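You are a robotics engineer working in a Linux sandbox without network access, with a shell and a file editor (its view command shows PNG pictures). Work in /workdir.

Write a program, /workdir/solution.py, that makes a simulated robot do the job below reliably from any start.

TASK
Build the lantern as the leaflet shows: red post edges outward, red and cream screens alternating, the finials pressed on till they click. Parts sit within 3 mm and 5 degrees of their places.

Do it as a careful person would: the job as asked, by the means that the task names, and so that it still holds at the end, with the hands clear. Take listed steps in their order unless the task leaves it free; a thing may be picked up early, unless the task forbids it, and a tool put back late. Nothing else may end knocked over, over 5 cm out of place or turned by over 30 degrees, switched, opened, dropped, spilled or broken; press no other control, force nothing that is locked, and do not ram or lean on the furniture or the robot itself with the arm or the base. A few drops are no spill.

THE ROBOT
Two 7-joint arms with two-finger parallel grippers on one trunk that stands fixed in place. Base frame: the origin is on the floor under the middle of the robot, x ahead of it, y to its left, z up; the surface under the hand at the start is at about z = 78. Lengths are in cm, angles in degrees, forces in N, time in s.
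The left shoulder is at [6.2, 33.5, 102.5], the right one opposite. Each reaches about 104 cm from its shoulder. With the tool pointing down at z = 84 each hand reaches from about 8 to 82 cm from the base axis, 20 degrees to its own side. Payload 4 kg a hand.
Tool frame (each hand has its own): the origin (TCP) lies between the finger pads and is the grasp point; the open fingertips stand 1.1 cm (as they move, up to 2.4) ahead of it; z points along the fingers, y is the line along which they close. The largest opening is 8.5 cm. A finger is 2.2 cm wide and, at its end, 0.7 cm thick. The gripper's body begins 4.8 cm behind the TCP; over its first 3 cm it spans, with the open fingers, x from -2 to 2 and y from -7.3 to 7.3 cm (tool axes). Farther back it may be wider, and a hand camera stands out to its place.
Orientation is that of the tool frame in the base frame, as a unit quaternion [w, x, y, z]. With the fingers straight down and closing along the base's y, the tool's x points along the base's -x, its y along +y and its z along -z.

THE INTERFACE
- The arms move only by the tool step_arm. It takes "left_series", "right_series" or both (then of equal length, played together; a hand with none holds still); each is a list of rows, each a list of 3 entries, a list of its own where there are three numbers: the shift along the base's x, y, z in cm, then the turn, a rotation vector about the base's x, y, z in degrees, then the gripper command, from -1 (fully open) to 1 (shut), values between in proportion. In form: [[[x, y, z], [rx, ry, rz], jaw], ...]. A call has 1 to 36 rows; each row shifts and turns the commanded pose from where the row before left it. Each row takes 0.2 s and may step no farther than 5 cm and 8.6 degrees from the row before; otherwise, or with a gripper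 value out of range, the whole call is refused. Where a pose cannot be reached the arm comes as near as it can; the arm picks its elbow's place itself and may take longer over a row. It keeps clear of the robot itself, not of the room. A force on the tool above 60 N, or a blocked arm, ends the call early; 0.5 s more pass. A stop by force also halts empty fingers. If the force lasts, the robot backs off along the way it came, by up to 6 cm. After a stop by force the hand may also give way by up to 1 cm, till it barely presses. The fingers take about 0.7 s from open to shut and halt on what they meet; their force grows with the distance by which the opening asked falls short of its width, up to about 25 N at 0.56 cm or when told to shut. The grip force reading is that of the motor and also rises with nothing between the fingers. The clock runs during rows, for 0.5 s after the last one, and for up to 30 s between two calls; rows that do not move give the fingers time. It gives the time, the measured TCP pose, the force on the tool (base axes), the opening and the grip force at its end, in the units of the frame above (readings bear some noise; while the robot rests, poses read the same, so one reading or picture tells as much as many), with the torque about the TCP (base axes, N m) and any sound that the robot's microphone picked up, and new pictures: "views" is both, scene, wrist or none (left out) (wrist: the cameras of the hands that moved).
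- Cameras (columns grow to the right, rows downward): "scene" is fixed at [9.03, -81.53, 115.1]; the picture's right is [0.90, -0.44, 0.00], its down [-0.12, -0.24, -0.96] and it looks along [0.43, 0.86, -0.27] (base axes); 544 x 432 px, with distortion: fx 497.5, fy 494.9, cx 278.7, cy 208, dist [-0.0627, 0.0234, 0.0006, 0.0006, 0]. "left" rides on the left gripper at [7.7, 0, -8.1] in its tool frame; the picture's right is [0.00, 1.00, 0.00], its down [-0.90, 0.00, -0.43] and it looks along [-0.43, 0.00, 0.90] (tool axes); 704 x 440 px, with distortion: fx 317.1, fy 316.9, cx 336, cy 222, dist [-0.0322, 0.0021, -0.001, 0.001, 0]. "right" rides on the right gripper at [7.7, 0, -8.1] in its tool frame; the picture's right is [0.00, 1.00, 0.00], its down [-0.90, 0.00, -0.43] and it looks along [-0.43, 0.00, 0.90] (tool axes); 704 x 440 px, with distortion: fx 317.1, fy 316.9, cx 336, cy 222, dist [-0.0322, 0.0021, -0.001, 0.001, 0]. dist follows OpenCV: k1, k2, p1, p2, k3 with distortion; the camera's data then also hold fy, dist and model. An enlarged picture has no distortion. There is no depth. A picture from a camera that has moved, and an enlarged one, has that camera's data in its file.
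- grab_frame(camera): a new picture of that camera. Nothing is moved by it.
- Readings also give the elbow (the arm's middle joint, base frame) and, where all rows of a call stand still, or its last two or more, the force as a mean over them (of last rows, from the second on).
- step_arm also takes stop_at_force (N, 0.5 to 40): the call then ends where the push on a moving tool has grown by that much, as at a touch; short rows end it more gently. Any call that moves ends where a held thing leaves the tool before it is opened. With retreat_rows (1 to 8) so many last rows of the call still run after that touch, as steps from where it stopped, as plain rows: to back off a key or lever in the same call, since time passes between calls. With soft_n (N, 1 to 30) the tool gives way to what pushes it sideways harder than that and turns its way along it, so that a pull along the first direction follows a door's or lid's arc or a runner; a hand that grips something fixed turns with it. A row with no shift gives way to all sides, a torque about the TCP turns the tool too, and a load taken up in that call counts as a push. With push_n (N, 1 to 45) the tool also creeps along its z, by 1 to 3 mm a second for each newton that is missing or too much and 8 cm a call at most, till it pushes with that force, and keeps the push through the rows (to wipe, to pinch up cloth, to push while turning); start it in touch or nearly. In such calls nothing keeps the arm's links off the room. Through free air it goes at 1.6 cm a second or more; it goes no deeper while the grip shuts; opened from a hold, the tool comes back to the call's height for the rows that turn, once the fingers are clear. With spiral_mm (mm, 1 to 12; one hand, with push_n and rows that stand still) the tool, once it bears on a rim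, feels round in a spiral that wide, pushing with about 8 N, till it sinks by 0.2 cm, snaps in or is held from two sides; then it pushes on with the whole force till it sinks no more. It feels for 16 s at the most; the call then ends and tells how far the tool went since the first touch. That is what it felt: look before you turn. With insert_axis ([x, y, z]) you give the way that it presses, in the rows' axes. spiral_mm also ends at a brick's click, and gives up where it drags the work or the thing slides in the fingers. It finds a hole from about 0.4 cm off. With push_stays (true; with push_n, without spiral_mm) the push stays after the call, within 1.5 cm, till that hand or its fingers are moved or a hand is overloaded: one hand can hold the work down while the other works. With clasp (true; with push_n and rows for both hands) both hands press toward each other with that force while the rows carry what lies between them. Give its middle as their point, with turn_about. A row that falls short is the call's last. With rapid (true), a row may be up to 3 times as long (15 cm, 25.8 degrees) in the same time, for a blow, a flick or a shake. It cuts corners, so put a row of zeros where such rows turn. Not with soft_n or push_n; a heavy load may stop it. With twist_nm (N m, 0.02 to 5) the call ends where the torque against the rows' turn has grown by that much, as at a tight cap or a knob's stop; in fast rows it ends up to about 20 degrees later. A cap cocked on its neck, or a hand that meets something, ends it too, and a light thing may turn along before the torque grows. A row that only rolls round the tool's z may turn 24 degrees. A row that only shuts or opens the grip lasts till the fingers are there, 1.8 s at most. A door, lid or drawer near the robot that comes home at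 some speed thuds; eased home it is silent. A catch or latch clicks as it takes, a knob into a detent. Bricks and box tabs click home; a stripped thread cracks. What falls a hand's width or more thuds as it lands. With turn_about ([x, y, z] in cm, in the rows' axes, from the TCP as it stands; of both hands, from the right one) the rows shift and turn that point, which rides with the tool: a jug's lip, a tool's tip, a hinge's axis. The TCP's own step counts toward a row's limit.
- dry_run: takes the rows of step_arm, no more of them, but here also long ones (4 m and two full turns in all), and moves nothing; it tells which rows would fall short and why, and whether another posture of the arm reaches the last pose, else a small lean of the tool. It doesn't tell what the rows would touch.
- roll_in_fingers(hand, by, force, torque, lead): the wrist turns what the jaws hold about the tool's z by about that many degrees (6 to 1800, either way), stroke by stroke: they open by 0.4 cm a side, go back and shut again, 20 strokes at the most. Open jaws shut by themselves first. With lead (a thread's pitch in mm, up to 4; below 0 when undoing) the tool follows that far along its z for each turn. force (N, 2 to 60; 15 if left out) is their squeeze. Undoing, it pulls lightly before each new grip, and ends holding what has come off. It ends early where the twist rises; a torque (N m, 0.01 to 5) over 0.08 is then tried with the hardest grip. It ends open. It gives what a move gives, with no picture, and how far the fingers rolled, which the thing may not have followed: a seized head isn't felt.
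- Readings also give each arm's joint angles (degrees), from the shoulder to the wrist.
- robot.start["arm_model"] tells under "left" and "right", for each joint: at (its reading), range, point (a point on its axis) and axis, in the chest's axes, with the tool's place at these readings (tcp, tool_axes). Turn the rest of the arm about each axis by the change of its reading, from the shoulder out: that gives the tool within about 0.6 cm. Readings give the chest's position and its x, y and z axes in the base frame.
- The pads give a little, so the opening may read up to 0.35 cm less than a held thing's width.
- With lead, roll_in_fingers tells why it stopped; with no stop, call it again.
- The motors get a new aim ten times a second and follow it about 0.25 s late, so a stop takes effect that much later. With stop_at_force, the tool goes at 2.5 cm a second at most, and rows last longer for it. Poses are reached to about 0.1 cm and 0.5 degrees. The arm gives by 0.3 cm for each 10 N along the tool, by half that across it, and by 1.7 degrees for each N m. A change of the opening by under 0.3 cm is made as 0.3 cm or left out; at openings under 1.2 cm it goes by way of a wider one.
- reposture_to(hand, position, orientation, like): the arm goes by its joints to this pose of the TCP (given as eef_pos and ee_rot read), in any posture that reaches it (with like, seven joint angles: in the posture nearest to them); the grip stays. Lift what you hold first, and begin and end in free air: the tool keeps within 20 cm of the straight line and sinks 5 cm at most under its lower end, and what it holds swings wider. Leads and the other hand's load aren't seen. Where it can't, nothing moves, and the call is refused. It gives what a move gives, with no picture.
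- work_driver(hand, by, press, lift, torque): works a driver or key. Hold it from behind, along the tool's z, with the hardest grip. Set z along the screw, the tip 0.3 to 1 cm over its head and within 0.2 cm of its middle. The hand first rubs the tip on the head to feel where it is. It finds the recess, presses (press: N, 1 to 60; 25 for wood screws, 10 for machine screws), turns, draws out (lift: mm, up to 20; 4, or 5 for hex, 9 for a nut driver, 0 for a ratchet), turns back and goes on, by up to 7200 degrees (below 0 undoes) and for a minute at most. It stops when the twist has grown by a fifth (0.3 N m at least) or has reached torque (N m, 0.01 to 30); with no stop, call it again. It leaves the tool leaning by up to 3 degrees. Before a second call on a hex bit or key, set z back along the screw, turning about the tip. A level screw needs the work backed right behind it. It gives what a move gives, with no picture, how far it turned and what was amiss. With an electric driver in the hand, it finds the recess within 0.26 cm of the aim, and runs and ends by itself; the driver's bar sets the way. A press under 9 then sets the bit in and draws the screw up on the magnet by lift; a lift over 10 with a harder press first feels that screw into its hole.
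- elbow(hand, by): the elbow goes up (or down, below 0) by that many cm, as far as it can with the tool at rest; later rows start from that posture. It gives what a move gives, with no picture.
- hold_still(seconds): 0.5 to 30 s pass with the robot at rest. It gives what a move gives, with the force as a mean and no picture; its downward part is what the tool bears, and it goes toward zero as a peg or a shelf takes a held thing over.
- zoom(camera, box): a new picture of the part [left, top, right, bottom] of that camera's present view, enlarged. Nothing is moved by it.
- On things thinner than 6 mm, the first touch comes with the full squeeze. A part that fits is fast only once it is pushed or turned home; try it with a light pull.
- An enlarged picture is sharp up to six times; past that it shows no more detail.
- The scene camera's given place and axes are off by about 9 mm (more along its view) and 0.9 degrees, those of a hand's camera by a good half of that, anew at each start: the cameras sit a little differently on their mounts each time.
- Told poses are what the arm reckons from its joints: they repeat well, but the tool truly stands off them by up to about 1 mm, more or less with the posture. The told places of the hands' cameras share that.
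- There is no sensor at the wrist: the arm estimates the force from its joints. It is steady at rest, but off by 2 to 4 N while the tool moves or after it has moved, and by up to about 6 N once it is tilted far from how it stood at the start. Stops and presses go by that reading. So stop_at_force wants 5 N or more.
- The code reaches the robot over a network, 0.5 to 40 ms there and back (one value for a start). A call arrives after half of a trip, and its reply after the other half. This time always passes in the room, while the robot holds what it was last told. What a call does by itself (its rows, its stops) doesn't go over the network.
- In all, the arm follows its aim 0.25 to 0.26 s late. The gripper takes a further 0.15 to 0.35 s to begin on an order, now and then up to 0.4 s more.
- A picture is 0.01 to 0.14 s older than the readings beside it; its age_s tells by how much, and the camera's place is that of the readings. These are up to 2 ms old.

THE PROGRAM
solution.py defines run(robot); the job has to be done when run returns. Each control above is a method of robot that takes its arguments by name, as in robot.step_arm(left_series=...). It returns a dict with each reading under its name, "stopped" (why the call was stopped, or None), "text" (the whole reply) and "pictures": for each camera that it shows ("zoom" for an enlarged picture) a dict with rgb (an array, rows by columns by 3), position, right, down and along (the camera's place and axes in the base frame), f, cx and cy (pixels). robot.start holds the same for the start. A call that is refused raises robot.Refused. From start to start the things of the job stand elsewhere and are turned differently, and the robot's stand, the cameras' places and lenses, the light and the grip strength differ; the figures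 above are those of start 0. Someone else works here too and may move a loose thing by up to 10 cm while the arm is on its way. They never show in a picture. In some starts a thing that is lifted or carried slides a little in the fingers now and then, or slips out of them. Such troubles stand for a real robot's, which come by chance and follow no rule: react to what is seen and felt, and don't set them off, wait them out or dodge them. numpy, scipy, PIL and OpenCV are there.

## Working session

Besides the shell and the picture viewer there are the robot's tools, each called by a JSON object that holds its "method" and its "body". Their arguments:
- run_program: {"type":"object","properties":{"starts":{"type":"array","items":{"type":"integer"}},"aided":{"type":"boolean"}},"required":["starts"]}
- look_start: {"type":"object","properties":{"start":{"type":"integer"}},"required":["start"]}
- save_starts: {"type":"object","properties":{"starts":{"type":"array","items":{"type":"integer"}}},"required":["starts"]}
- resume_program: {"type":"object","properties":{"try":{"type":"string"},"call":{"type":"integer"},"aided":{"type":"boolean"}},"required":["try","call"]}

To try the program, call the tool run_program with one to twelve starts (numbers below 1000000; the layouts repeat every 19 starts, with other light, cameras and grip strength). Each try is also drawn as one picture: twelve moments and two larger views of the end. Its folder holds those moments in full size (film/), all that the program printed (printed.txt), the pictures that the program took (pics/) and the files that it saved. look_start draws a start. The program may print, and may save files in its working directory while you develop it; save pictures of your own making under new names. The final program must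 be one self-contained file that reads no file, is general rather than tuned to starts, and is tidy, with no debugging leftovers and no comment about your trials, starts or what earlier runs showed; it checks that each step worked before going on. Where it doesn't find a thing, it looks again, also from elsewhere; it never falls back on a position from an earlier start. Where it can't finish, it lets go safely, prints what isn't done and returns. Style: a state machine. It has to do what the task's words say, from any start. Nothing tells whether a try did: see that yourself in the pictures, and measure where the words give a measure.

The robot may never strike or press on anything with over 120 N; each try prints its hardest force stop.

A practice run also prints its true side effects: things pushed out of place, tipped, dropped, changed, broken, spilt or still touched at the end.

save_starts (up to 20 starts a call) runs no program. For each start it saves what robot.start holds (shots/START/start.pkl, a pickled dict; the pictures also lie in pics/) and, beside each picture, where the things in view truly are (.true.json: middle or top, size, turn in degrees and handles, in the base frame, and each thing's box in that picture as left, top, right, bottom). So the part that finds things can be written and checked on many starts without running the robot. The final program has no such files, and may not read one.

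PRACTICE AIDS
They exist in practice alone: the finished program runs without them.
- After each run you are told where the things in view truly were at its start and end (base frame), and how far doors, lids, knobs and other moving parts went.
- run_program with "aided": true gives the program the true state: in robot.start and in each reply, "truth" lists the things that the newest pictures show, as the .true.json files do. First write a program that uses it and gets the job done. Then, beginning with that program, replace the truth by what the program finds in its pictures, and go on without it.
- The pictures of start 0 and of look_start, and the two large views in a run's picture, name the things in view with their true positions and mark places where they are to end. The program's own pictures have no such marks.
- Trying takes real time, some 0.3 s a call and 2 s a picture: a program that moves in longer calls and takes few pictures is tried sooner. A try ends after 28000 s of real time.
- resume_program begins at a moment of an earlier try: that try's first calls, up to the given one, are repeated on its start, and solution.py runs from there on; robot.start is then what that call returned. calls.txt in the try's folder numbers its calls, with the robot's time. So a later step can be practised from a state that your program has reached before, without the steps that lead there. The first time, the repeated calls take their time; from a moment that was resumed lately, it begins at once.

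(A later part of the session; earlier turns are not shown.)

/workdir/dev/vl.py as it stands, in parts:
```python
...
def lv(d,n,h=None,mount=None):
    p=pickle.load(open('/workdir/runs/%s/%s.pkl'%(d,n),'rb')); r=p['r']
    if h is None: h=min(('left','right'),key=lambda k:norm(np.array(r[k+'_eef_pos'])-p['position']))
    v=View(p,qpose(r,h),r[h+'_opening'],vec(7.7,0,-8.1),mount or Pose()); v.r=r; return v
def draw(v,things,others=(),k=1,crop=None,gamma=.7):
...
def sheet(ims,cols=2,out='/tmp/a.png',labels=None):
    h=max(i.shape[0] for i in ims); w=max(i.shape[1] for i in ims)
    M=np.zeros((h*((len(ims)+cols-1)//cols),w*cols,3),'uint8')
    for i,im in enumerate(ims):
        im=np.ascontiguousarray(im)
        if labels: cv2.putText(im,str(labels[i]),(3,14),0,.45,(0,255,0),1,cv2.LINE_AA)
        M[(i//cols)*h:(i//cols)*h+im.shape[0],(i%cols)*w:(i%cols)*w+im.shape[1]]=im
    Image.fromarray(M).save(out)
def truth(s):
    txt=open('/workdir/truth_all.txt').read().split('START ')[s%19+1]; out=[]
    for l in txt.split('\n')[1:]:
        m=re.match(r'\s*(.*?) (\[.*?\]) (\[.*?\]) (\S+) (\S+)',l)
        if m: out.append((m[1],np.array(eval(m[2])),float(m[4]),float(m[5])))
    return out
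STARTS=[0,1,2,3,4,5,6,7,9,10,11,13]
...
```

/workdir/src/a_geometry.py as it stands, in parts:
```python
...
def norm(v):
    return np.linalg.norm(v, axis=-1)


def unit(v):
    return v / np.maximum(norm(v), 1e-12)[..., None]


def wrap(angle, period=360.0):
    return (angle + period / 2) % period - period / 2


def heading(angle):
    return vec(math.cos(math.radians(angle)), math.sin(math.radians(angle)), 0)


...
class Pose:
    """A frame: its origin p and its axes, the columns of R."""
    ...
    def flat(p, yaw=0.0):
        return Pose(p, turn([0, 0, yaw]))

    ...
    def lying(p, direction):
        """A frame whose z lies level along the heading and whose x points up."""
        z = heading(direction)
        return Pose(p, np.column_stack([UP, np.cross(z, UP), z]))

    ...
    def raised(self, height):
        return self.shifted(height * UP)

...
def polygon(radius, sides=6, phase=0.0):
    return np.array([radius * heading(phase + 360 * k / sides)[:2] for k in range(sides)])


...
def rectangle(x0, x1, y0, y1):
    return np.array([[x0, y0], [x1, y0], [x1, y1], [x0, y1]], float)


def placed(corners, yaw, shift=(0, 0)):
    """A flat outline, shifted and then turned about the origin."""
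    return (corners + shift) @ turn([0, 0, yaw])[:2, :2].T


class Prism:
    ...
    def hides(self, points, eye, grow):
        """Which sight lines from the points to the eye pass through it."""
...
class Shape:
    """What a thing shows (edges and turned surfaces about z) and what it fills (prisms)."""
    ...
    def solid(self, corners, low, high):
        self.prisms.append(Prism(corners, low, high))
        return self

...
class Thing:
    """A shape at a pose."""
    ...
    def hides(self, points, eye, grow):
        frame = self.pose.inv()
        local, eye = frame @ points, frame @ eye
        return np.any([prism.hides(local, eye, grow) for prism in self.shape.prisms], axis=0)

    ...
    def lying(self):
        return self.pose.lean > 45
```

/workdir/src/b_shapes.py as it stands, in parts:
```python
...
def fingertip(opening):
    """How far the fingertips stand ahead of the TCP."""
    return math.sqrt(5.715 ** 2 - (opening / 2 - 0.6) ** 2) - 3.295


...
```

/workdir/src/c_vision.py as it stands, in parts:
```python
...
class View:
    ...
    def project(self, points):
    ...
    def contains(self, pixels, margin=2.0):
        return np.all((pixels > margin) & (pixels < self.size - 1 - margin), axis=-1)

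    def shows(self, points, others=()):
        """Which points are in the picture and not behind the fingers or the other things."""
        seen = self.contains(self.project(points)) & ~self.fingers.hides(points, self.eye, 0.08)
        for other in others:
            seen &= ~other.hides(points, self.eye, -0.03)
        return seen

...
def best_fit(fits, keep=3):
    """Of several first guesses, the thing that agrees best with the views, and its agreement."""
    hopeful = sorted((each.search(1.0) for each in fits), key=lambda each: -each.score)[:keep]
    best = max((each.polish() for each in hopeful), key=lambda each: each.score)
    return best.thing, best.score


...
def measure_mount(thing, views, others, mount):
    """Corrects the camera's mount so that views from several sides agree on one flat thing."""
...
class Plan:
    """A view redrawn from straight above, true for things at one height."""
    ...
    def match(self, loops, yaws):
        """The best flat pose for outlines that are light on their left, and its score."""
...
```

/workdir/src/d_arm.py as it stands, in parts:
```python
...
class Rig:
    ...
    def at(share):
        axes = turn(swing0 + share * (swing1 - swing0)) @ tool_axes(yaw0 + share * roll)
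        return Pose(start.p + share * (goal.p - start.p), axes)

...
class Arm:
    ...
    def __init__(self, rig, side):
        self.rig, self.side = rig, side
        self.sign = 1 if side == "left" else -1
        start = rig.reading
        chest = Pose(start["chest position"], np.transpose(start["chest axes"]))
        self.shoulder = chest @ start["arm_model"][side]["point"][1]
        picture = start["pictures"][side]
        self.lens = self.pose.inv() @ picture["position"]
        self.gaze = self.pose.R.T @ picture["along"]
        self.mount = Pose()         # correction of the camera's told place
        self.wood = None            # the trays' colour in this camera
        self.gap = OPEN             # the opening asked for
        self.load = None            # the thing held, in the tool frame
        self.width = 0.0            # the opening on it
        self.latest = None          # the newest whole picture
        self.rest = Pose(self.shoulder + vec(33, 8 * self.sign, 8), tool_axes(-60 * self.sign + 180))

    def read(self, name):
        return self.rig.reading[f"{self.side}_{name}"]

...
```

```bash
cd /workdir && python3 - <<'EOF'
s=open('src/d_arm.py').read()
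s=s.replace('''        self.shoulder = chest @ start["arm_model"][side]["point"][1]
''','''        column, shoulder = start["arm_model"][side]["point"][:2]
        self.shoulder = chest @ [column[0], column[1], shoulder[2]]
''')
open('src/d_arm.py','w').write(s)
EOF
cat > src/e_parts.py <<'EOF'
# ------------------------------------------------------------ how each kind of part is handled

class Grasp:
    """A way to take a part: the tool's pose in the part's frame, and the openings."""

    def __init__(self, tip, fingers, closing, width, spare, cost=0.0, direct=True):
        self.tool = Pose(tip - fingertip(width) * fingers,
                         np.column_stack([np.cross(closing, fingers), closing, fingers]))
        self.width, self.gap, self.cost = width, min(width + spare, OPEN), cost
        self.direct = direct        # fit for setting the part in, not just for moving it


X, Y, Z = np.eye(3)


def both_ways(tip, fingers, closing, *rest, **more):
    """A grasp, and the same with the camera on the other side."""
    return [Grasp(tip, fingers, sign * closing, *rest, **more) for sign in (1, -1)]


def tipped(fingers, toward, angle):
    return math.cos(math.radians(angle)) * fingers + math.sin(math.radians(angle)) * toward


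def pad_dip(angle):
    """How far a pad's corner lies under the middle of its tip when the fingers are tipped."""
    return 1.1 * abs(math.sin(math.radians(angle)))


class Kind:
    """A kind of part.  Heights are those of the part over its seat."""

    name, shape, hand = "", None, "left"
    entry = hover = 0.0     # where it begins to go in; where it waits and is looked at
    release = -0.4          # how far down the hand heads with it
    lift = 3.0              # what frees it from where it lay
    symmetry = 360          # the least turn about z that changes nothing
    foot = vec(0, 0, 0)     # the end that goes in, and the size of a close look at it
    close_up = 6.0
    least_agreement = 0.5

    def fit_loose(self, part, views, others, scale=1.0):
        """A loose part's pose, from a guess that is good to some millimetres."""
        raise NotImplementedError

    def grasps(self, part):
        raise NotImplementedError

    def focus(self, part):
        """What to enlarge before taking it, and how large."""
        return part.middle, self.close_up


class RoundKind(Kind):
    """A part that is round about its axis and may stand or lie."""

    symmetry = 15
    radius = waist = 0.0    # waist: the middle of its thick part along the axis

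    def resting(self, centre, direction=None):
        """Standing, or lying with its top toward that heading, its waist at the centre."""
        pose = Pose(centre) if direction is None else Pose.lying(centre, direction)
        return Thing(self.shape, pose @ Pose([0, 0, -self.waist]))

    def fitter(self, part, views, others, scale=1.0):
        side = 0.25 * scale
        slack = (0.04, side, side, 8 * scale, self.rock, 0) if part.lying else (side, side, 0.05, 1, 1, 0)
        return Fit(part, views, slack, others, part.pose @ Pose([0, 0, self.waist]))

    def fit_loose(self, part, views, others, scale=1.0):
        return best_fit([self.fitter(part, views, others, scale)])

    def from_above(self, height, width, spare):
        """Grasps on a standing part, the fingers' lowest corner at that height."""
        grasps = []
        for yaw, tilt in itertools.product(range(0, 360, 30), (0, 25, -25)):
            fingers = tipped(-Z, heading(yaw), tilt)
            tip = (height + pad_dip(tilt)) * Z + heading(yaw) * (0.45 * self.radius * np.sign(tilt))
            grasps.append(Grasp(tip, fingers, heading(yaw + 90), width, spare, abs(tilt) / 25))
        return grasps


class Candle(RoundKind):
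    name, shape = "candle", CANDLE
    entry, hover, close_up = WELL_DEPTH, 3.0, 13.0
    radius, waist, rock = CANDLE_RADIUS, CANDLE_BODY / 2, 5.0
    least_agreement = 0.6

    def grasps(self, part):
        if not part.lying:
            return self.from_above(2.6, 3.95, 1.8)
        grasps = []
        for tilt in (30, 40, 20, 10, 0, -15, -30):
            tip = vec(-1.5 + pad_dip(tilt), 0, 3.2 if tilt >= 20 else 2.8)
            grasps += both_ways(tip, tipped(-X, -Z, tilt), Y, 3.95, 1.5, abs(tilt - 35) / 25, direct=tilt >= 20)
        return grasps

    def likeness(self, light, red, yellow):
        return ramp(yellow, -0.1, -0.22) * ramp(light, -0.6, -0.3) * ramp(red, 0.25, 0.1)


class Finial(RoundKind):
    name, shape = "finial", FINIAL
    entry, hover, release = PIN - RING_THICK, 3.2, 0.45
    radius, waist, rock = FINIAL_RADIUS, 1.0, 1.5
    least_agreement = 0.55

    def grasps(self, part):
        if not part.lying:
            return self.from_above(0.3, 1.78, 1.0)
        grasps = []
        for tilt in (30, 40, 20, 0, -20, -35):
            low = -FINIAL_RADIUS + 0.15 + pad_dip(tilt)
            for along in ((0.8, 1.1) if tilt >= 20 else (0.75, 0.2, 1.4)):
                grasps += both_ways(vec(low, 0, along), tipped(-X, -Z, tilt), Y, 1.78, 0.9,
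                                    abs(tilt - 30) / 25 + abs(along - 0.8), direct=tilt >= 20)
        for tilt, aside in itertools.product((0, 20, -20, 35, -35), (0, 0.5, -0.5)):
            tip = vec(-FINIAL_RADIUS + 0.15 + pad_dip(tilt), aside + tilt / 100, FINIAL_HEIGHT / 2)
            grasps += both_ways(tip, tipped(-X, Y, tilt), Z, 2.45, 0.9, 2 + abs(tilt) / 40 + abs(aside), direct=False)
        return grasps

    def likeness(self, light, red, yellow):
        return ramp(yellow, 0.15, 0.4) * ramp(red, 0.42, 0.28) * ramp(light, -1.7, -1.2)


class Post(Kind):
    name, shape = "post", POST
    entry, hover, lift = TENON, 2.4, 2.5

    def fit_loose(self, part, views, others, scale=1.0):
        """Fits it both ways round, as its tenon allows; the red edge decides."""
        fits = []
        for yaw in (0, 180):
            guess = part.at(part.pose @ Pose.flat([0, 0, 0], yaw))
            found, score = fit(guess, views, (0.15 * scale, 0.15 * scale, 0.03, 0.3, 0.3, 2), others)
            fits.append((score + 0.5 * self.red_edge(found, views, others), score, found))
        _, score, found = max(fits, key=lambda each: each[0])
        return found, score

    @staticmethod
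    def red_edge(part, views, others):
        """The share of the red edge's place that looks red."""
        line = part.pose @ np.linspace([0.7, 0, 1], [0.7, 0, POST_BODY - 0.5], 30)
        shares = []
        for view in views:
            colours = view.colours(line + 0.12 * unit(view.eye - line), [*others, part])
            shares += list(colours[:, 0] > 2 * colours[:, 1] + 15)
        return np.mean(shares) if len(shares) > 8 else 0.3

    def focus(self, part):
        return part.pose @ [0, 0, POST_BODY - 0.5], 7.0

    def grasps(self, part):
        return both_ways(vec(-0.13, 0, 8.4), -Z, X, 1.73, 1.6)


class Screen(Kind):
    name, shape, hand = "screen", SCREEN, "right"
    entry, hover, symmetry, close_up = POST_BODY, POST_BODY + PIN + 0.7, 180, 12.0

    def fit_loose(self, part, views, others, scale=1.0):
        return fit(part, views, (0.08 * scale, 0.25 * scale, 0.03, 0.15, 1.0 * scale, 0.7), others)

    def focus(self, part):
        return part.pose @ [0, 0, SCREEN_HEIGHT], 10.0

    def grasps(self, part):
        return both_ways(vec(0, 0, SCREEN_HEIGHT - 3.4), -Z, X, 0.39, 2.0)

    @staticmethod
    def colour(part, views, others):
        """"red" or "cream", or None where too little of its panel shows."""
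        grid = itertools.product((-0.25, 0.25), np.linspace(-2.5, 2.5, 9), np.linspace(3, 10.6, 12))
        points = part.pose @ list(grid)
        facing = [view for view in views if abs(unit(view.eye - part.middle) @ part.pose.R[:, 0]) > 0.15]
        colours = np.vstack([np.zeros((0, 3))] + [view.colours(points, [*others, part]) for view in facing])
        if len(colours) < 20:
            return None
        red = np.mean(colours[:, 0] > 1.7 * colours[:, 1])
        return "red" if red > 0.55 else "cream" if red < 0.4 else None


class Ring(Kind):
    name, shape, hand = "ring", RING, "right"
    entry, hover, symmetry, close_up = PIN, 3.2, 60, None

    def fit_loose(self, part, views, others, scale=1.0):
        return fit(part, views, (0.25 * scale, 0.25 * scale, 0.05, 0.2, 0.2, 1.5 * scale), others)

    def grasps(self, part):
        grasps = []
        for yaw, (depth, cost) in itertools.product(range(30, 360, 60), ((-0.6, 0), (0.15, 2))):
            grasps += both_ways(6.8 * heading(yaw) + depth * Z, -Z, heading(yaw), 3.33, 2.0, cost)
        return grasps


CANDLES, POSTS, SCREENS, RINGS, FINIALS = Candle(), Post(), Screen(), Ring(), Finial()
KIND_OF = {kind.shape: kind for kind in (CANDLES, POSTS, SCREENS, RINGS, FINIALS)}


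class Seat:
    """Where a part belongs, in the base's frame."""

    def __init__(self, kind, radius, yaw, height, colour=None):
        self.kind, self.colour = kind, colour
        self.pose = Pose.flat(radius * heading(yaw) + height * UP, yaw)
        self.filled = self.pressed = False
        self.failures = 0

    @property
    def name(self):
        return f"{self.colour} {self.kind.name}" if self.colour else self.kind.name


def leaflet():
    """The leaflet's steps, each a list of seats."""
    return [[Seat(CANDLES, 0, 0, -WELL_DEPTH)],
            [Seat(POSTS, SOCKET_RADIUS, yaw, 0) for yaw in range(0, 360, 60)],
            [Seat(SCREENS, BAY_RADIUS, yaw, 0, "red") for yaw in range(30, 360, 120)],
            [Seat(SCREENS, BAY_RADIUS, yaw, 0, "cream") for yaw in range(90, 360, 120)],
            [Seat(RINGS, 0, 0, POST_BODY)],
            [Seat(FINIALS, SOCKET_RADIUS, yaw, POST_BODY + RING_THICK) for yaw in range(0, 360, 60)]]


EOF
cat > src/f_bench.py <<'EOF'
# ------------------------------------------------------------------ what stands on the table

SOCKETS = [placed(rectangle(-0.55, 0.55, -0.45, 0.45), 60 * k, (SOCKET_RADIUS, 0))[::-1] for k in range(6)]
BASE_LOOPS = [polygon(9.7), polygon(2.12, 12)[::-1], *SOCKETS]
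RING_LOOPS = [polygon(9.8), polygon(5.73, 6, 30)[::-1], *SOCKETS]
WORK_AREA = (10, -62), (92, 58)


def ramp(value, zero, one):
    return np.clip((value - zero) / (one - zero), 0, 1)


def tint(rgb, wood):
    """How much lighter, redder and yellower than the trays' wood."""
    ratio = np.log((rgb + 6) / (wood + 6))
    return ratio[..., 1], ratio[..., 0] - ratio[..., 1], ratio[..., 1] - ratio[..., 2]


def patch(centre, radius, height):
    return np.array([[centre[0] + x, centre[1] + y, height]
                     for x, y in itertools.product(np.linspace(-radius, radius, 7), repeat=2)])


def find_flat(shape, loops, height, rise, yaws, view, others=(), area=WORK_AREA):
    """A thing whose outline lies at that height, rise over its origin; None if not seen."""
    pose, score = Plan(view, height, *area, 0.33, others).match(loops, yaws)
    if score < 0.25:
        return None
    thing, score = fit(Thing(shape, pose.raised(-rise)), [view], (0.5, 0.5, 0.3, 0.4, 0.4, 2), others)
    return thing.at(Pose.flat([*thing.pose.p[:2], height - rise], thing.pose.yaw)) if score > 0.6 else None


class Bench:
    """The trays, the lantern so far and the loose parts, as last seen."""

    def __init__(self):
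        self.trays = {}
        self.base = None
        self.loose = []
        self.steps = leaflet()
        self.fences = []

    @property
    def seats(self):
        return [seat for step in self.steps for seat in step]

    def seated(self, seat):
        return Thing(seat.kind.shape, self.base.pose @ seat.pose, seat.colour)

    def lantern(self):
        return [self.base] + [self.seated(seat) for seat in self.seats if seat.filled] if self.base else []

    def things(self, without=None):
        return [thing for thing in [*self.trays.values(), *self.lantern(), *self.loose] if thing is not without]

    def parts(self, kind, colour=None):
        return [part for part in self.loose if part.shape is kind.shape and part.colour == colour]

    def replace(self, part, found):
        self.loose = [other for other in self.loose if other is not part] + ([found] if found else [])

    def floor_at(self, point):
        """The height of the table, tray or base under the point."""
        heights = [TABLE_Z]
        for thing in [*self.trays.values(), *self.lantern()[:1]]:
            local = thing.pose.inv() @ point
            heights += [thing.pose.p[2] + prism.high for prism in thing.shape.prisms
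                        if np.ptp(prism.plan, axis=0).min() > 3 and prism.distance(np.r_[local[:2], prism.low + 0.1]) < 0]
        return max(heights)

    def fence_in(self):
        """Keeps the hands high beside the trays and behind the base, where other things stand."""
        left, right = self.trays["left"].pose, self.trays["right"].pose
        self.fences = [Thing(Shape().solid(rectangle(-25, 40, 21, 60), 0, 11), left),
                       Thing(Shape().solid(rectangle(-20, 40, -60, -13), 0, 8), right)]
        behind = max(self.base.pose.p[0] + 13, (left @ [7.5, -11, 0])[0])
        sides = (right @ [24, 15, 0])[1], (left @ [6.5, -5, 0])[1]
        stand = Shape()
        for distance, height in ((0, 6), (4, 13), (9, 26)):
            stand.solid(rectangle(behind + distance, behind + 35, *sides), 0, height)
        self.fences.append(Thing(stand, Pose([0, 0, TABLE_Z])))

    def rack(self, kind):
        """The parts of that kind, where their tray would hold them."""
        if kind is POSTS:
            tray, places = "left", [Pose.flat([x, y, RACK_TOP], -90) for x, y in RACK_PLACES]
        else:
            tray, places = "right", [Pose([x, y, BOARD]) for x, y in SLOT_PLACES]
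        return [Thing(kind.shape, self.trays[tray].pose @ place) for place in places]

    def is_new(self, part):
        return all(other.shape is not part.shape or norm(other.middle - part.middle) > 1.5
                   for other in self.things())

    def spot_racked(self, kind, views):
        """Notes the posts or screens that stand in their tray."""
        places = [part for part in self.rack(kind) if self.is_new(part)]
        for place in places:
            others = self.things() + [other for other in places if other is not place]
            others = [other for other in others if norm(other.pose.p - place.pose.p) > 1]
            part, score = kind.fit_loose(place, views, others)
            if kind is SCREENS:
                part.colour = kind.colour(part, views, others)
            if score > kind.least_agreement and (part.colour or kind is POSTS):
                self.loose.append(part)

    def spot_ring(self, view):
        others = [thing for thing in self.things() if thing.shape is not SCREEN_TRAY]
        finds = []
        for rest in (RING_REST, BOARD, 0):
            ring = find_flat(RING, RING_LOOPS, TABLE_Z + rest + RING_THICK, RING_THICK, range(0, 60, 3), view, others)
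            if ring:
                finds.append(RINGS.fit_loose(ring, [view], others))
        if finds:
            self.loose.append(max(finds, key=lambda each: each[1])[0])

    def spot_round(self, kind, arm):
        """Notes the candle or the finials in the arm's newest picture: blobs of the right
        colour and size, each then tried in an enlarged picture, standing and lying."""
        view, level, cell = arm.latest, TABLE_Z + BOARD / 2 + kind.radius, kind.radius / 6
        low, high = np.maximum(view.eye[:2] - 30, WORK_AREA[0]), np.minimum(view.eye[:2] + 30, WORK_AREA[1])
        tall = [thing for thing in self.things() if thing.shape not in (POST_TRAY, SCREEN_TRAY, BASE)]
        plan = Plan(view, level, low, high, cell, tall + self.fences)
        likeness = np.float32(kind.likeness(*tint(plan.rgb, arm.wood)) * plan.valid)
        blobs = cv2.GaussianBlur(likeness, (0, 0), 3.5) - cv2.GaussianBlur(likeness, (0, 0), 11)
        peaks = np.argwhere((blobs == ndimage.maximum_filter(blobs, 9)) & (blobs > 0.2))
        wanted = sum(seat.kind is kind and not seat.filled for seat in self.seats)
        for peak in sorted(peaks, key=lambda at: -blobs[tuple(at)])[:wanted + 4]:
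            point = plan.point(*peak)
            known = any(part.hides(point[None], view.eye, 0.1)[0] for part in self.parts(kind))
            if len(self.parts(kind)) < wanted and not known:
                part = self.identify(kind, arm, arm.zoom(point, kind.close_up), point)
                if part and self.is_new(part):
                    self.loose.append(part)

    def identify(self, kind, arm, view, point):
        """The round part that shows on the sight line through the point, or None."""
        others, guesses = self.things(), []
        floors = (TABLE_Z, TABLE_Z + BOARD, TABLE_Z + RACK_TOP, TABLE_Z + BASE_HEIGHT)
        for floor, direction in itertools.product(floors, (None, *range(0, 360, 30))):
            height = floor + (kind.waist if direction is None else kind.radius)
            centre = view.eye + (point - view.eye) * (height - view.eye[2]) / (point[2] - view.eye[2])
            if abs(self.floor_at(centre) - floor) < 0.06:
                guesses.append(kind.fitter(kind.resting(centre, direction), [view], others, 1.1 * kind.radius))
        if not guesses:
            return None
        part, _ = best_fit(guesses, keep=4)
        part, score = kind.fit_loose(part, [view], others, 0.5)
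        inside = view.colours(part.pose @ patch([0, 0], 0.5 * kind.radius, kind.waist), others)
        if score > kind.least_agreement and len(inside) and kind.likeness(*tint(inside, arm.wood)).mean() > 0.25:
            return part
        return None

    def refit_base(self, views, others=(), scale=1.0):
        """Fits the lantern as it stands; tells whether it was about where it was thought to be."""
        shape, shown = Shape().add(BASE, Pose()), (POSTS, RINGS, FINIALS)
        for seat in self.seats:
            if seat.filled and seat.kind in shown:
                shape.add(seat.kind.shape, seat.pose)
        others = [*others, *self.loose, *(self.seated(seat) for seat in self.seats
                                          if seat.filled and seat.kind not in shown)]
        slack = (0.15 * scale, 0.15 * scale, 0.04, 0.05, 0.05, 0.8 * scale)
        found, score = fit(Thing(shape, self.base.pose), views, slack, others)
        if score > 0.5:
            self.base = Thing(BASE, Pose.flat([*found.pose.p[:2], TABLE_Z + BASE_HEIGHT], found.pose.yaw))
        return score > 0.5

    def spot_base(self, view, area=WORK_AREA):
        """Finds the base afresh; of its six like turns, the one nearest to the last."""
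        others = [part for part in self.loose if part.shape in (POST, SCREEN, RING)]
        if any(seat.filled and seat.kind is RINGS for seat in self.seats):
            top = TABLE_Z + BASE_HEIGHT + POST_BODY + RING_THICK
            found = find_flat(RING, RING_LOOPS, top, RING_THICK, range(0, 60, 3), view, others, area)
        else:
            found = find_flat(BASE, BASE_LOOPS, TABLE_Z + BASE_HEIGHT, 0, range(0, 60, 3), view, others, area)
        if found:
            last = self.base.pose.yaw if self.base else 0
            yaw = last + wrap(found.pose.yaw - last, 60)
            self.base = Thing(BASE, Pose.flat([*found.pose.p[:2], TABLE_Z + BASE_HEIGHT], yaw))
        return found is not None


EOF
cat > /tmp/t8.py <<'EOF'
exec(open('/workdir/dev/vl.py').read())
import time
class A:
    def zoom(s,p,size): return s.z if s.z.contains(s.z.project(p),40) else s.latest
ims=[]
for s in STARTS:
    d='008_start%d'%s; T=truth(s); t0=time.time()
    V=[lv(d,n,'left') for n in('sL','fin','cand')]
    b=Bench()
    tray=find_flat(POST_TRAY,[POST_BOARD],78.8,.8,range(-30,31,2),V[0])
    tray,m=measure_mount(tray,V,[],Pose()); b.trays['left']=tray
    b.spot_base(V[0]); b.spot_racked(POSTS,V)
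    a=A(); a.latest=V[1]; a.z=lv(d,'finz','left',m); a.wood=np.median(V[1].colours(tray.pose@patch((-13,0),6,.8)),0)
    b.spot_round(CANDLES,a); t1=time.time(); b.spot_round(FINIALS,a)
    c=b.parts(CANDLES)
    print(s,len(b.parts(POSTS)),[round(p.pose.yaw) for p in b.parts(POSTS)],'candle',c and (c[0].middle,round(c[0].pose.lean)),[t[1] for t in T if 'candle' in t[0]],'fin',len(b.parts(FINIALS)),'%.1f %.1f'%(t1-t0,time.time()-t1))
    if s in(0,1,4,5,9,13): ims.append(draw(a.z,c+b.parts(FINIALS)))
sheet(ims)
EOF
python3 /tmp/t8.py
```

```text
0 6 [-90, -90, -91, -89, -91, -91] candle (array([39.75 ,  8.604, 79.924]), 95) [array([39.5,  8.4, 80. ])] fin 6 2.3 1.7
1 6 [-99, -100, -100, -100, -99, -99] candle (array([60.498, 15.799, 82.552]), 88) [array([37.8, 14.6, 82.8])] fin 5 2.3 1.6
2 6 [-90, -90, -90, -89, -90, -91] candle (array([53.615, 35.411, 82.625]), 84) [array([42.4, 17. , 82.8])] fin 6 2.7 1.6
3 6 [-90, -90, -90, -90, -91, -91] candle (array([54.124, 22.424, 82.476]), 91) [array([41.9, 21.9, 82.8])] fin 6 2.1 1.5
4 6 [-90, -91, -91, -90, -91, -92] candle (array([41.229,  8.247, 80.166]), 83) [array([41.2,  8.5, 80.6])] fin 6 2.2 1.5
5 6 [-90, -91, -91, -90, -91, -91] candle (array([54.279, 27.416, 82.358]), 96) [array([35.7, 17.4, 82.8])] fin 6 2.4 1.4
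6 6 [-90, -90, -90, -90, -90, -90] candle [] [array([28.9,  5.6, 82. ])] fin 6 2.6 1.3
7 6 [-93, -94, -93, -92, -93, -93] candle (array([34.502, 10.279, 82.074]), 1) [array([34.6, 10.4, 82. ])] fin 4 2.1 1.5
9 6 [-91, -90, -90, -90, -91, -91] candle (array([55.103, 32.776, 82.278]), 100) [array([41.5, 15.2, 82.8])] fin 6 2.8 1.4
10 6 [-90, -90, -91, -90, -90, -91] candle (array([52.807,  3.144, 79.978]), 92) [array([52.8,  3. , 80. ])] fin 6 2.3 1.6
11 6 [-90, -91, -90, -90, -90, -91] candle (array([54.276, 22.57 , 82.563]), 87) [array([35.9,  5.4, 82. ])] fin 5 2.4 1.6
13 6 [-90, -90, -91, -90, -91, -90] candle (array([64.317, 18.176, 82.527]), 89) [array([43.7, 15.9, 82.8])] fin 6 2.1 1.5
```

View /tmp/a.png

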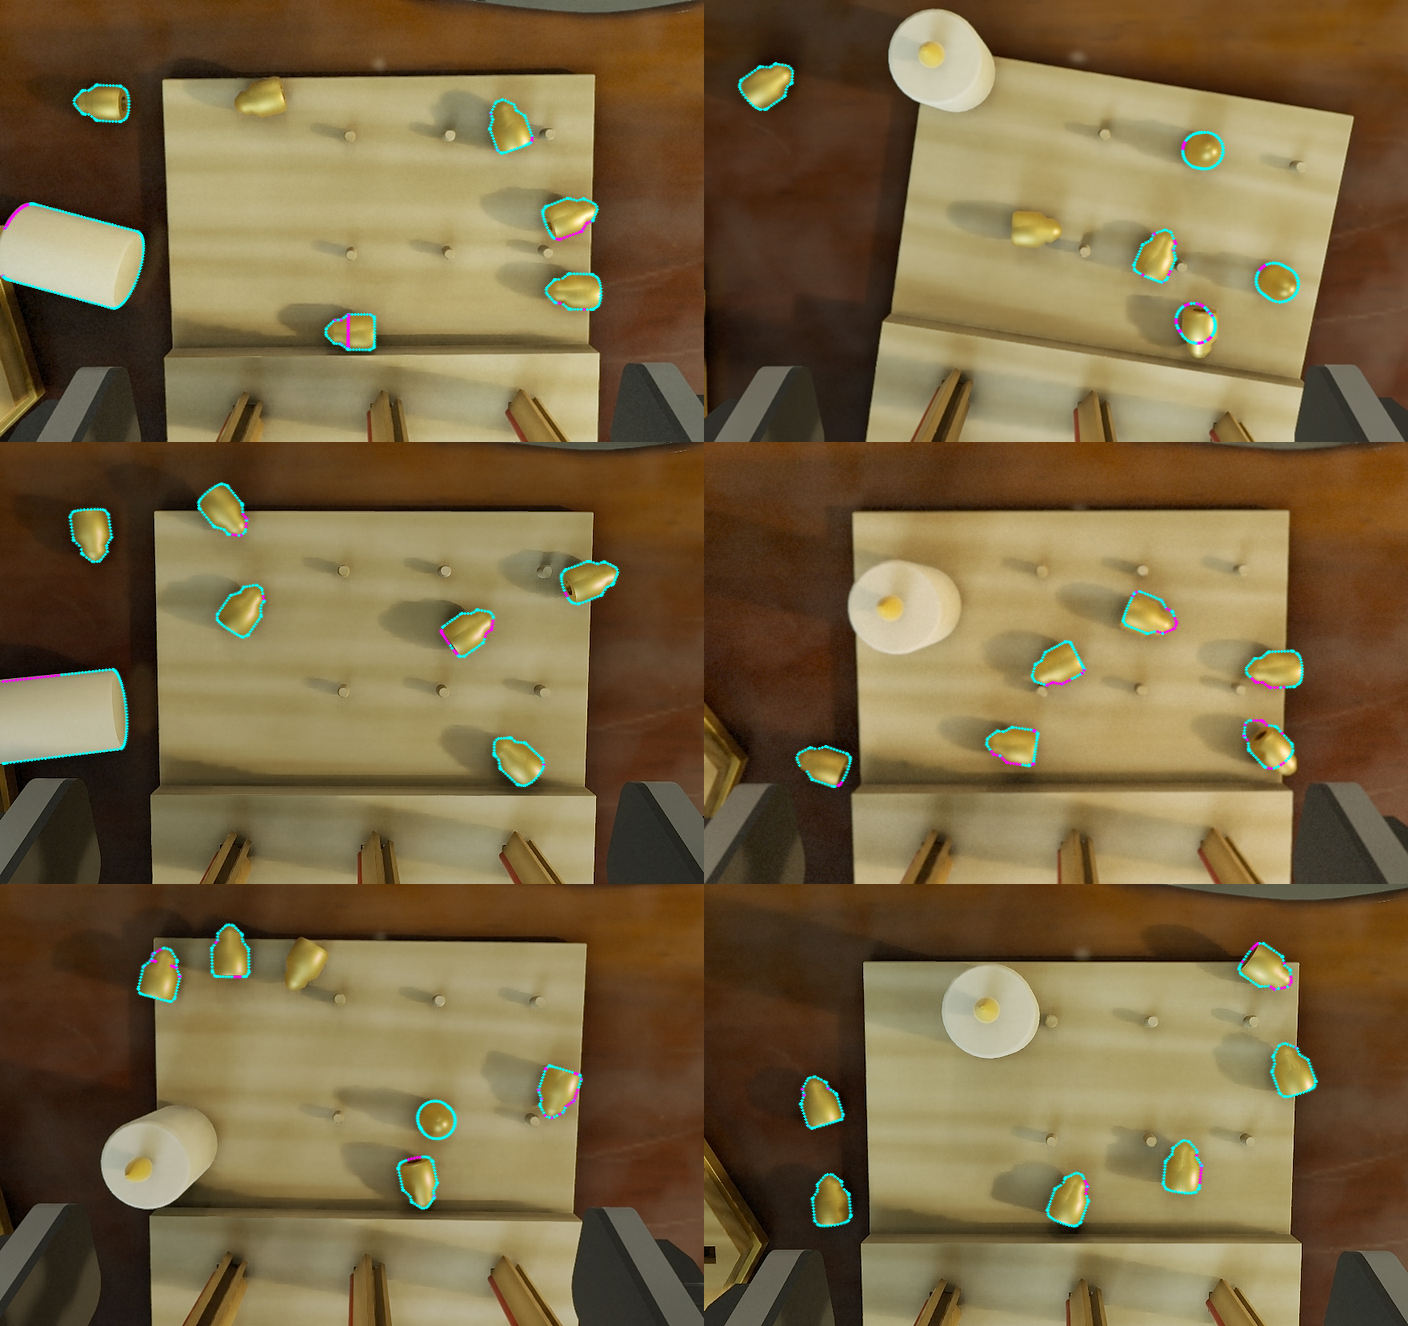

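```bash
cd /workdir && cat > /tmp/t9.py <<'EOF'
exec(open('/workdir/dev/vl.py').read())
ims=[]
g8=lambda x,lo,hi:np.ascontiguousarray(cv2.applyColorMap(np.uint8(np.clip((x-lo)/(hi-lo),0,1)*255),cv2.COLORMAP_TURBO)[...,::-1])
for s in (0,1,5,9):
    d='008_start%d'%s
    V=[lv(d,n,'left') for n in('sL','fin','finz')]
    tray=find_flat(POST_TRAY,[POST_BOARD],78.8,.8,range(-30,31,2),V[0])
    w=[np.median(v.colours(tray.pose@patch((-13,0),6,.8)),0) for v in V]; print(s,np.array(w).round(0).tolist())
    l,r,y=tint(cv2.GaussianBlur(V[2].rgb,(0,0),1.2),w[1])
    sm=lambda a:cv2.resize(a,None,fx=.72,fy=.72,interpolation=cv2.INTER_AREA)
    ims+=[sm(g8(l,-1,.6)),sm(g8(r,-.1,.5)),sm(g8(y,-.5,.9))]
sheet(ims,3)
EOF
python3 /tmp/t9.py
```

```text
0 [[147.0, 132.0, 76.0], [165.0, 146.0, 85.0], [156.0, 139.0, 79.0]]
1 [[148.0, 130.0, 77.0], [158.0, 141.0, 83.0], [152.0, 133.0, 79.0]]
5 [[157.0, 132.0, 72.0], [156.0, 128.0, 69.0], [159.0, 132.0, 70.0]]
9 [[137.0, 121.0, 70.0], [130.0, 113.0, 65.0], [131.0, 115.0, 66.0]]
```

View /tmp/a.png

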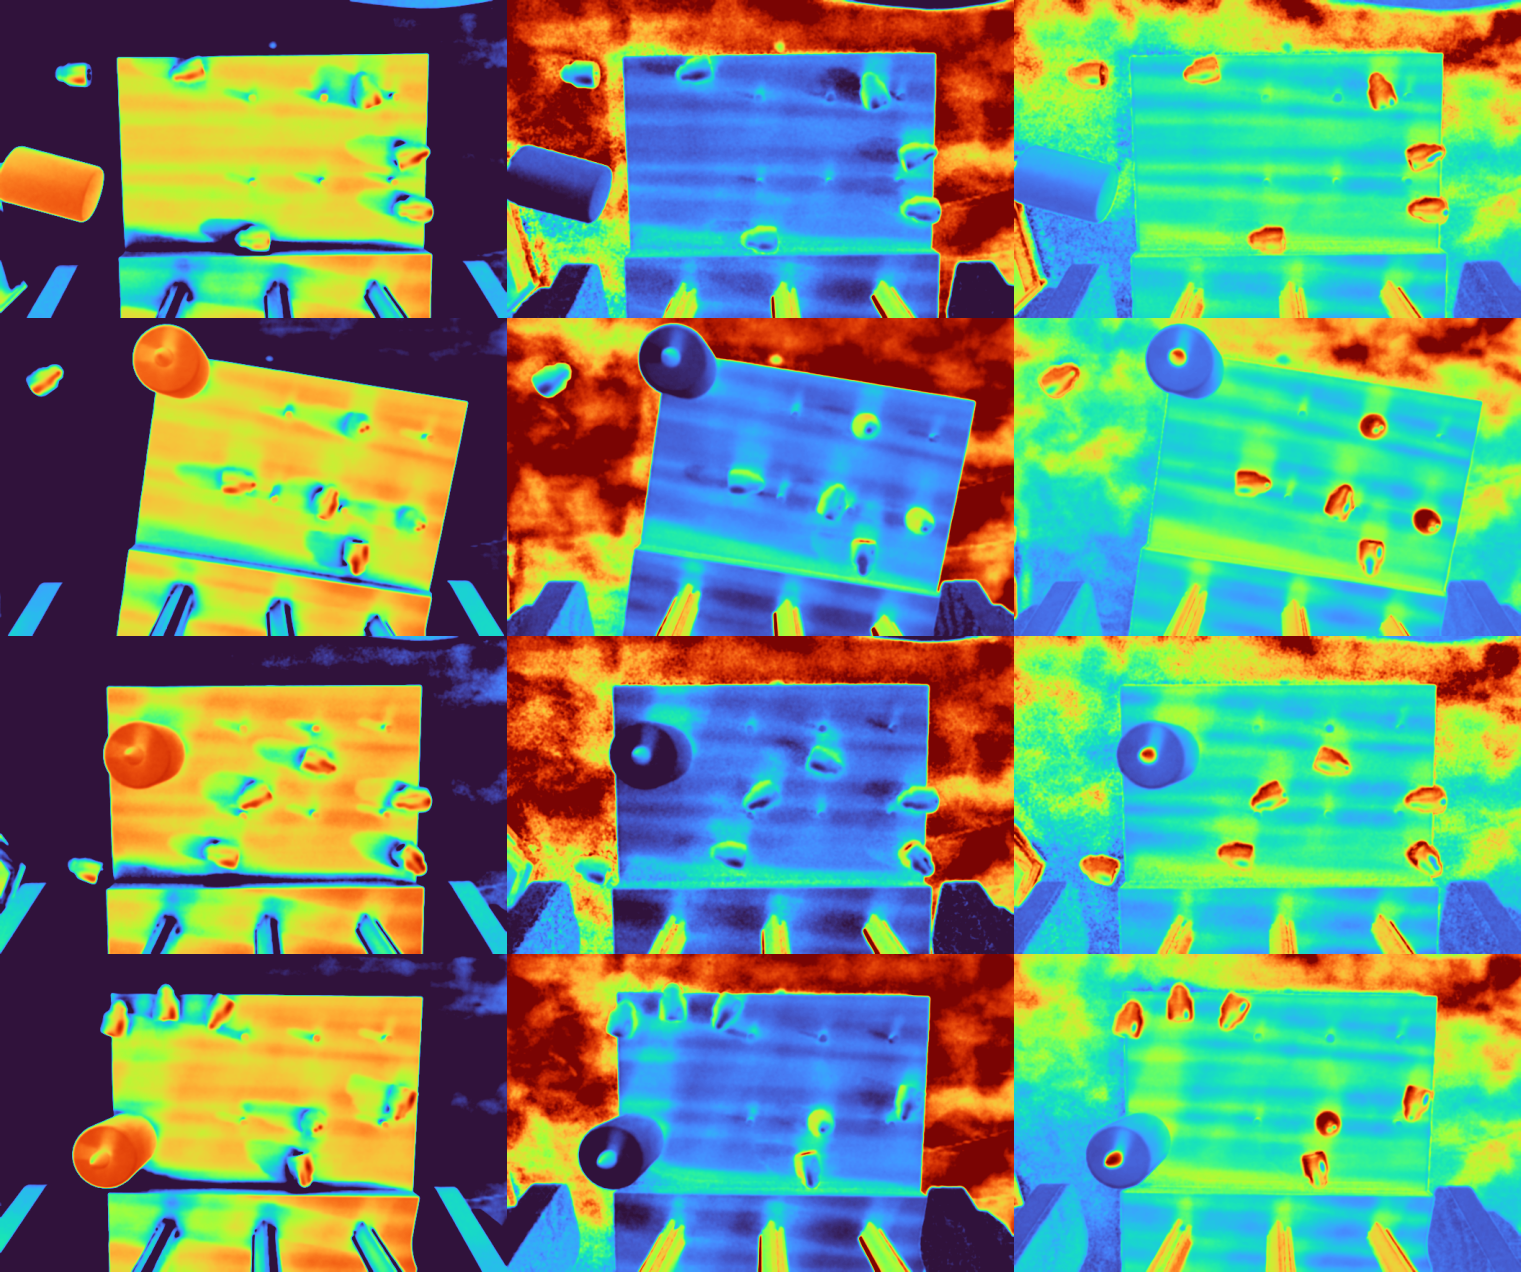

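```bash
cd /workdir; ls; ls src dev runs; wc -l src/*.py
```

```text
dev
pics
runs
shots
solution.py
src
start0
truth_all.txt
dev:
e1.py
e2.py
e3.py
e4.py
e5.py
e6.py
mont.py
vl.py
xlib.py

runs:
002_start0
003_start0
004_start0
004_start8
005_start0
006_start0
007_start0
008_start0
008_start1
008_start10
008_start11
008_start13
008_start2
008_start3
008_start4
008_start5
008_start6
008_start7
008_start9

src:
a_geometry.py
b_shapes.py
c_vision.py
d_arm.py
e_parts.py
f_bench.py
  303 src/a_geometry.py
  160 src/b_shapes.py
  253 src/c_vision.py
  290 src/d_arm.py
  224 src/e_parts.py
  182 src/f_bench.py
 1412 total
```

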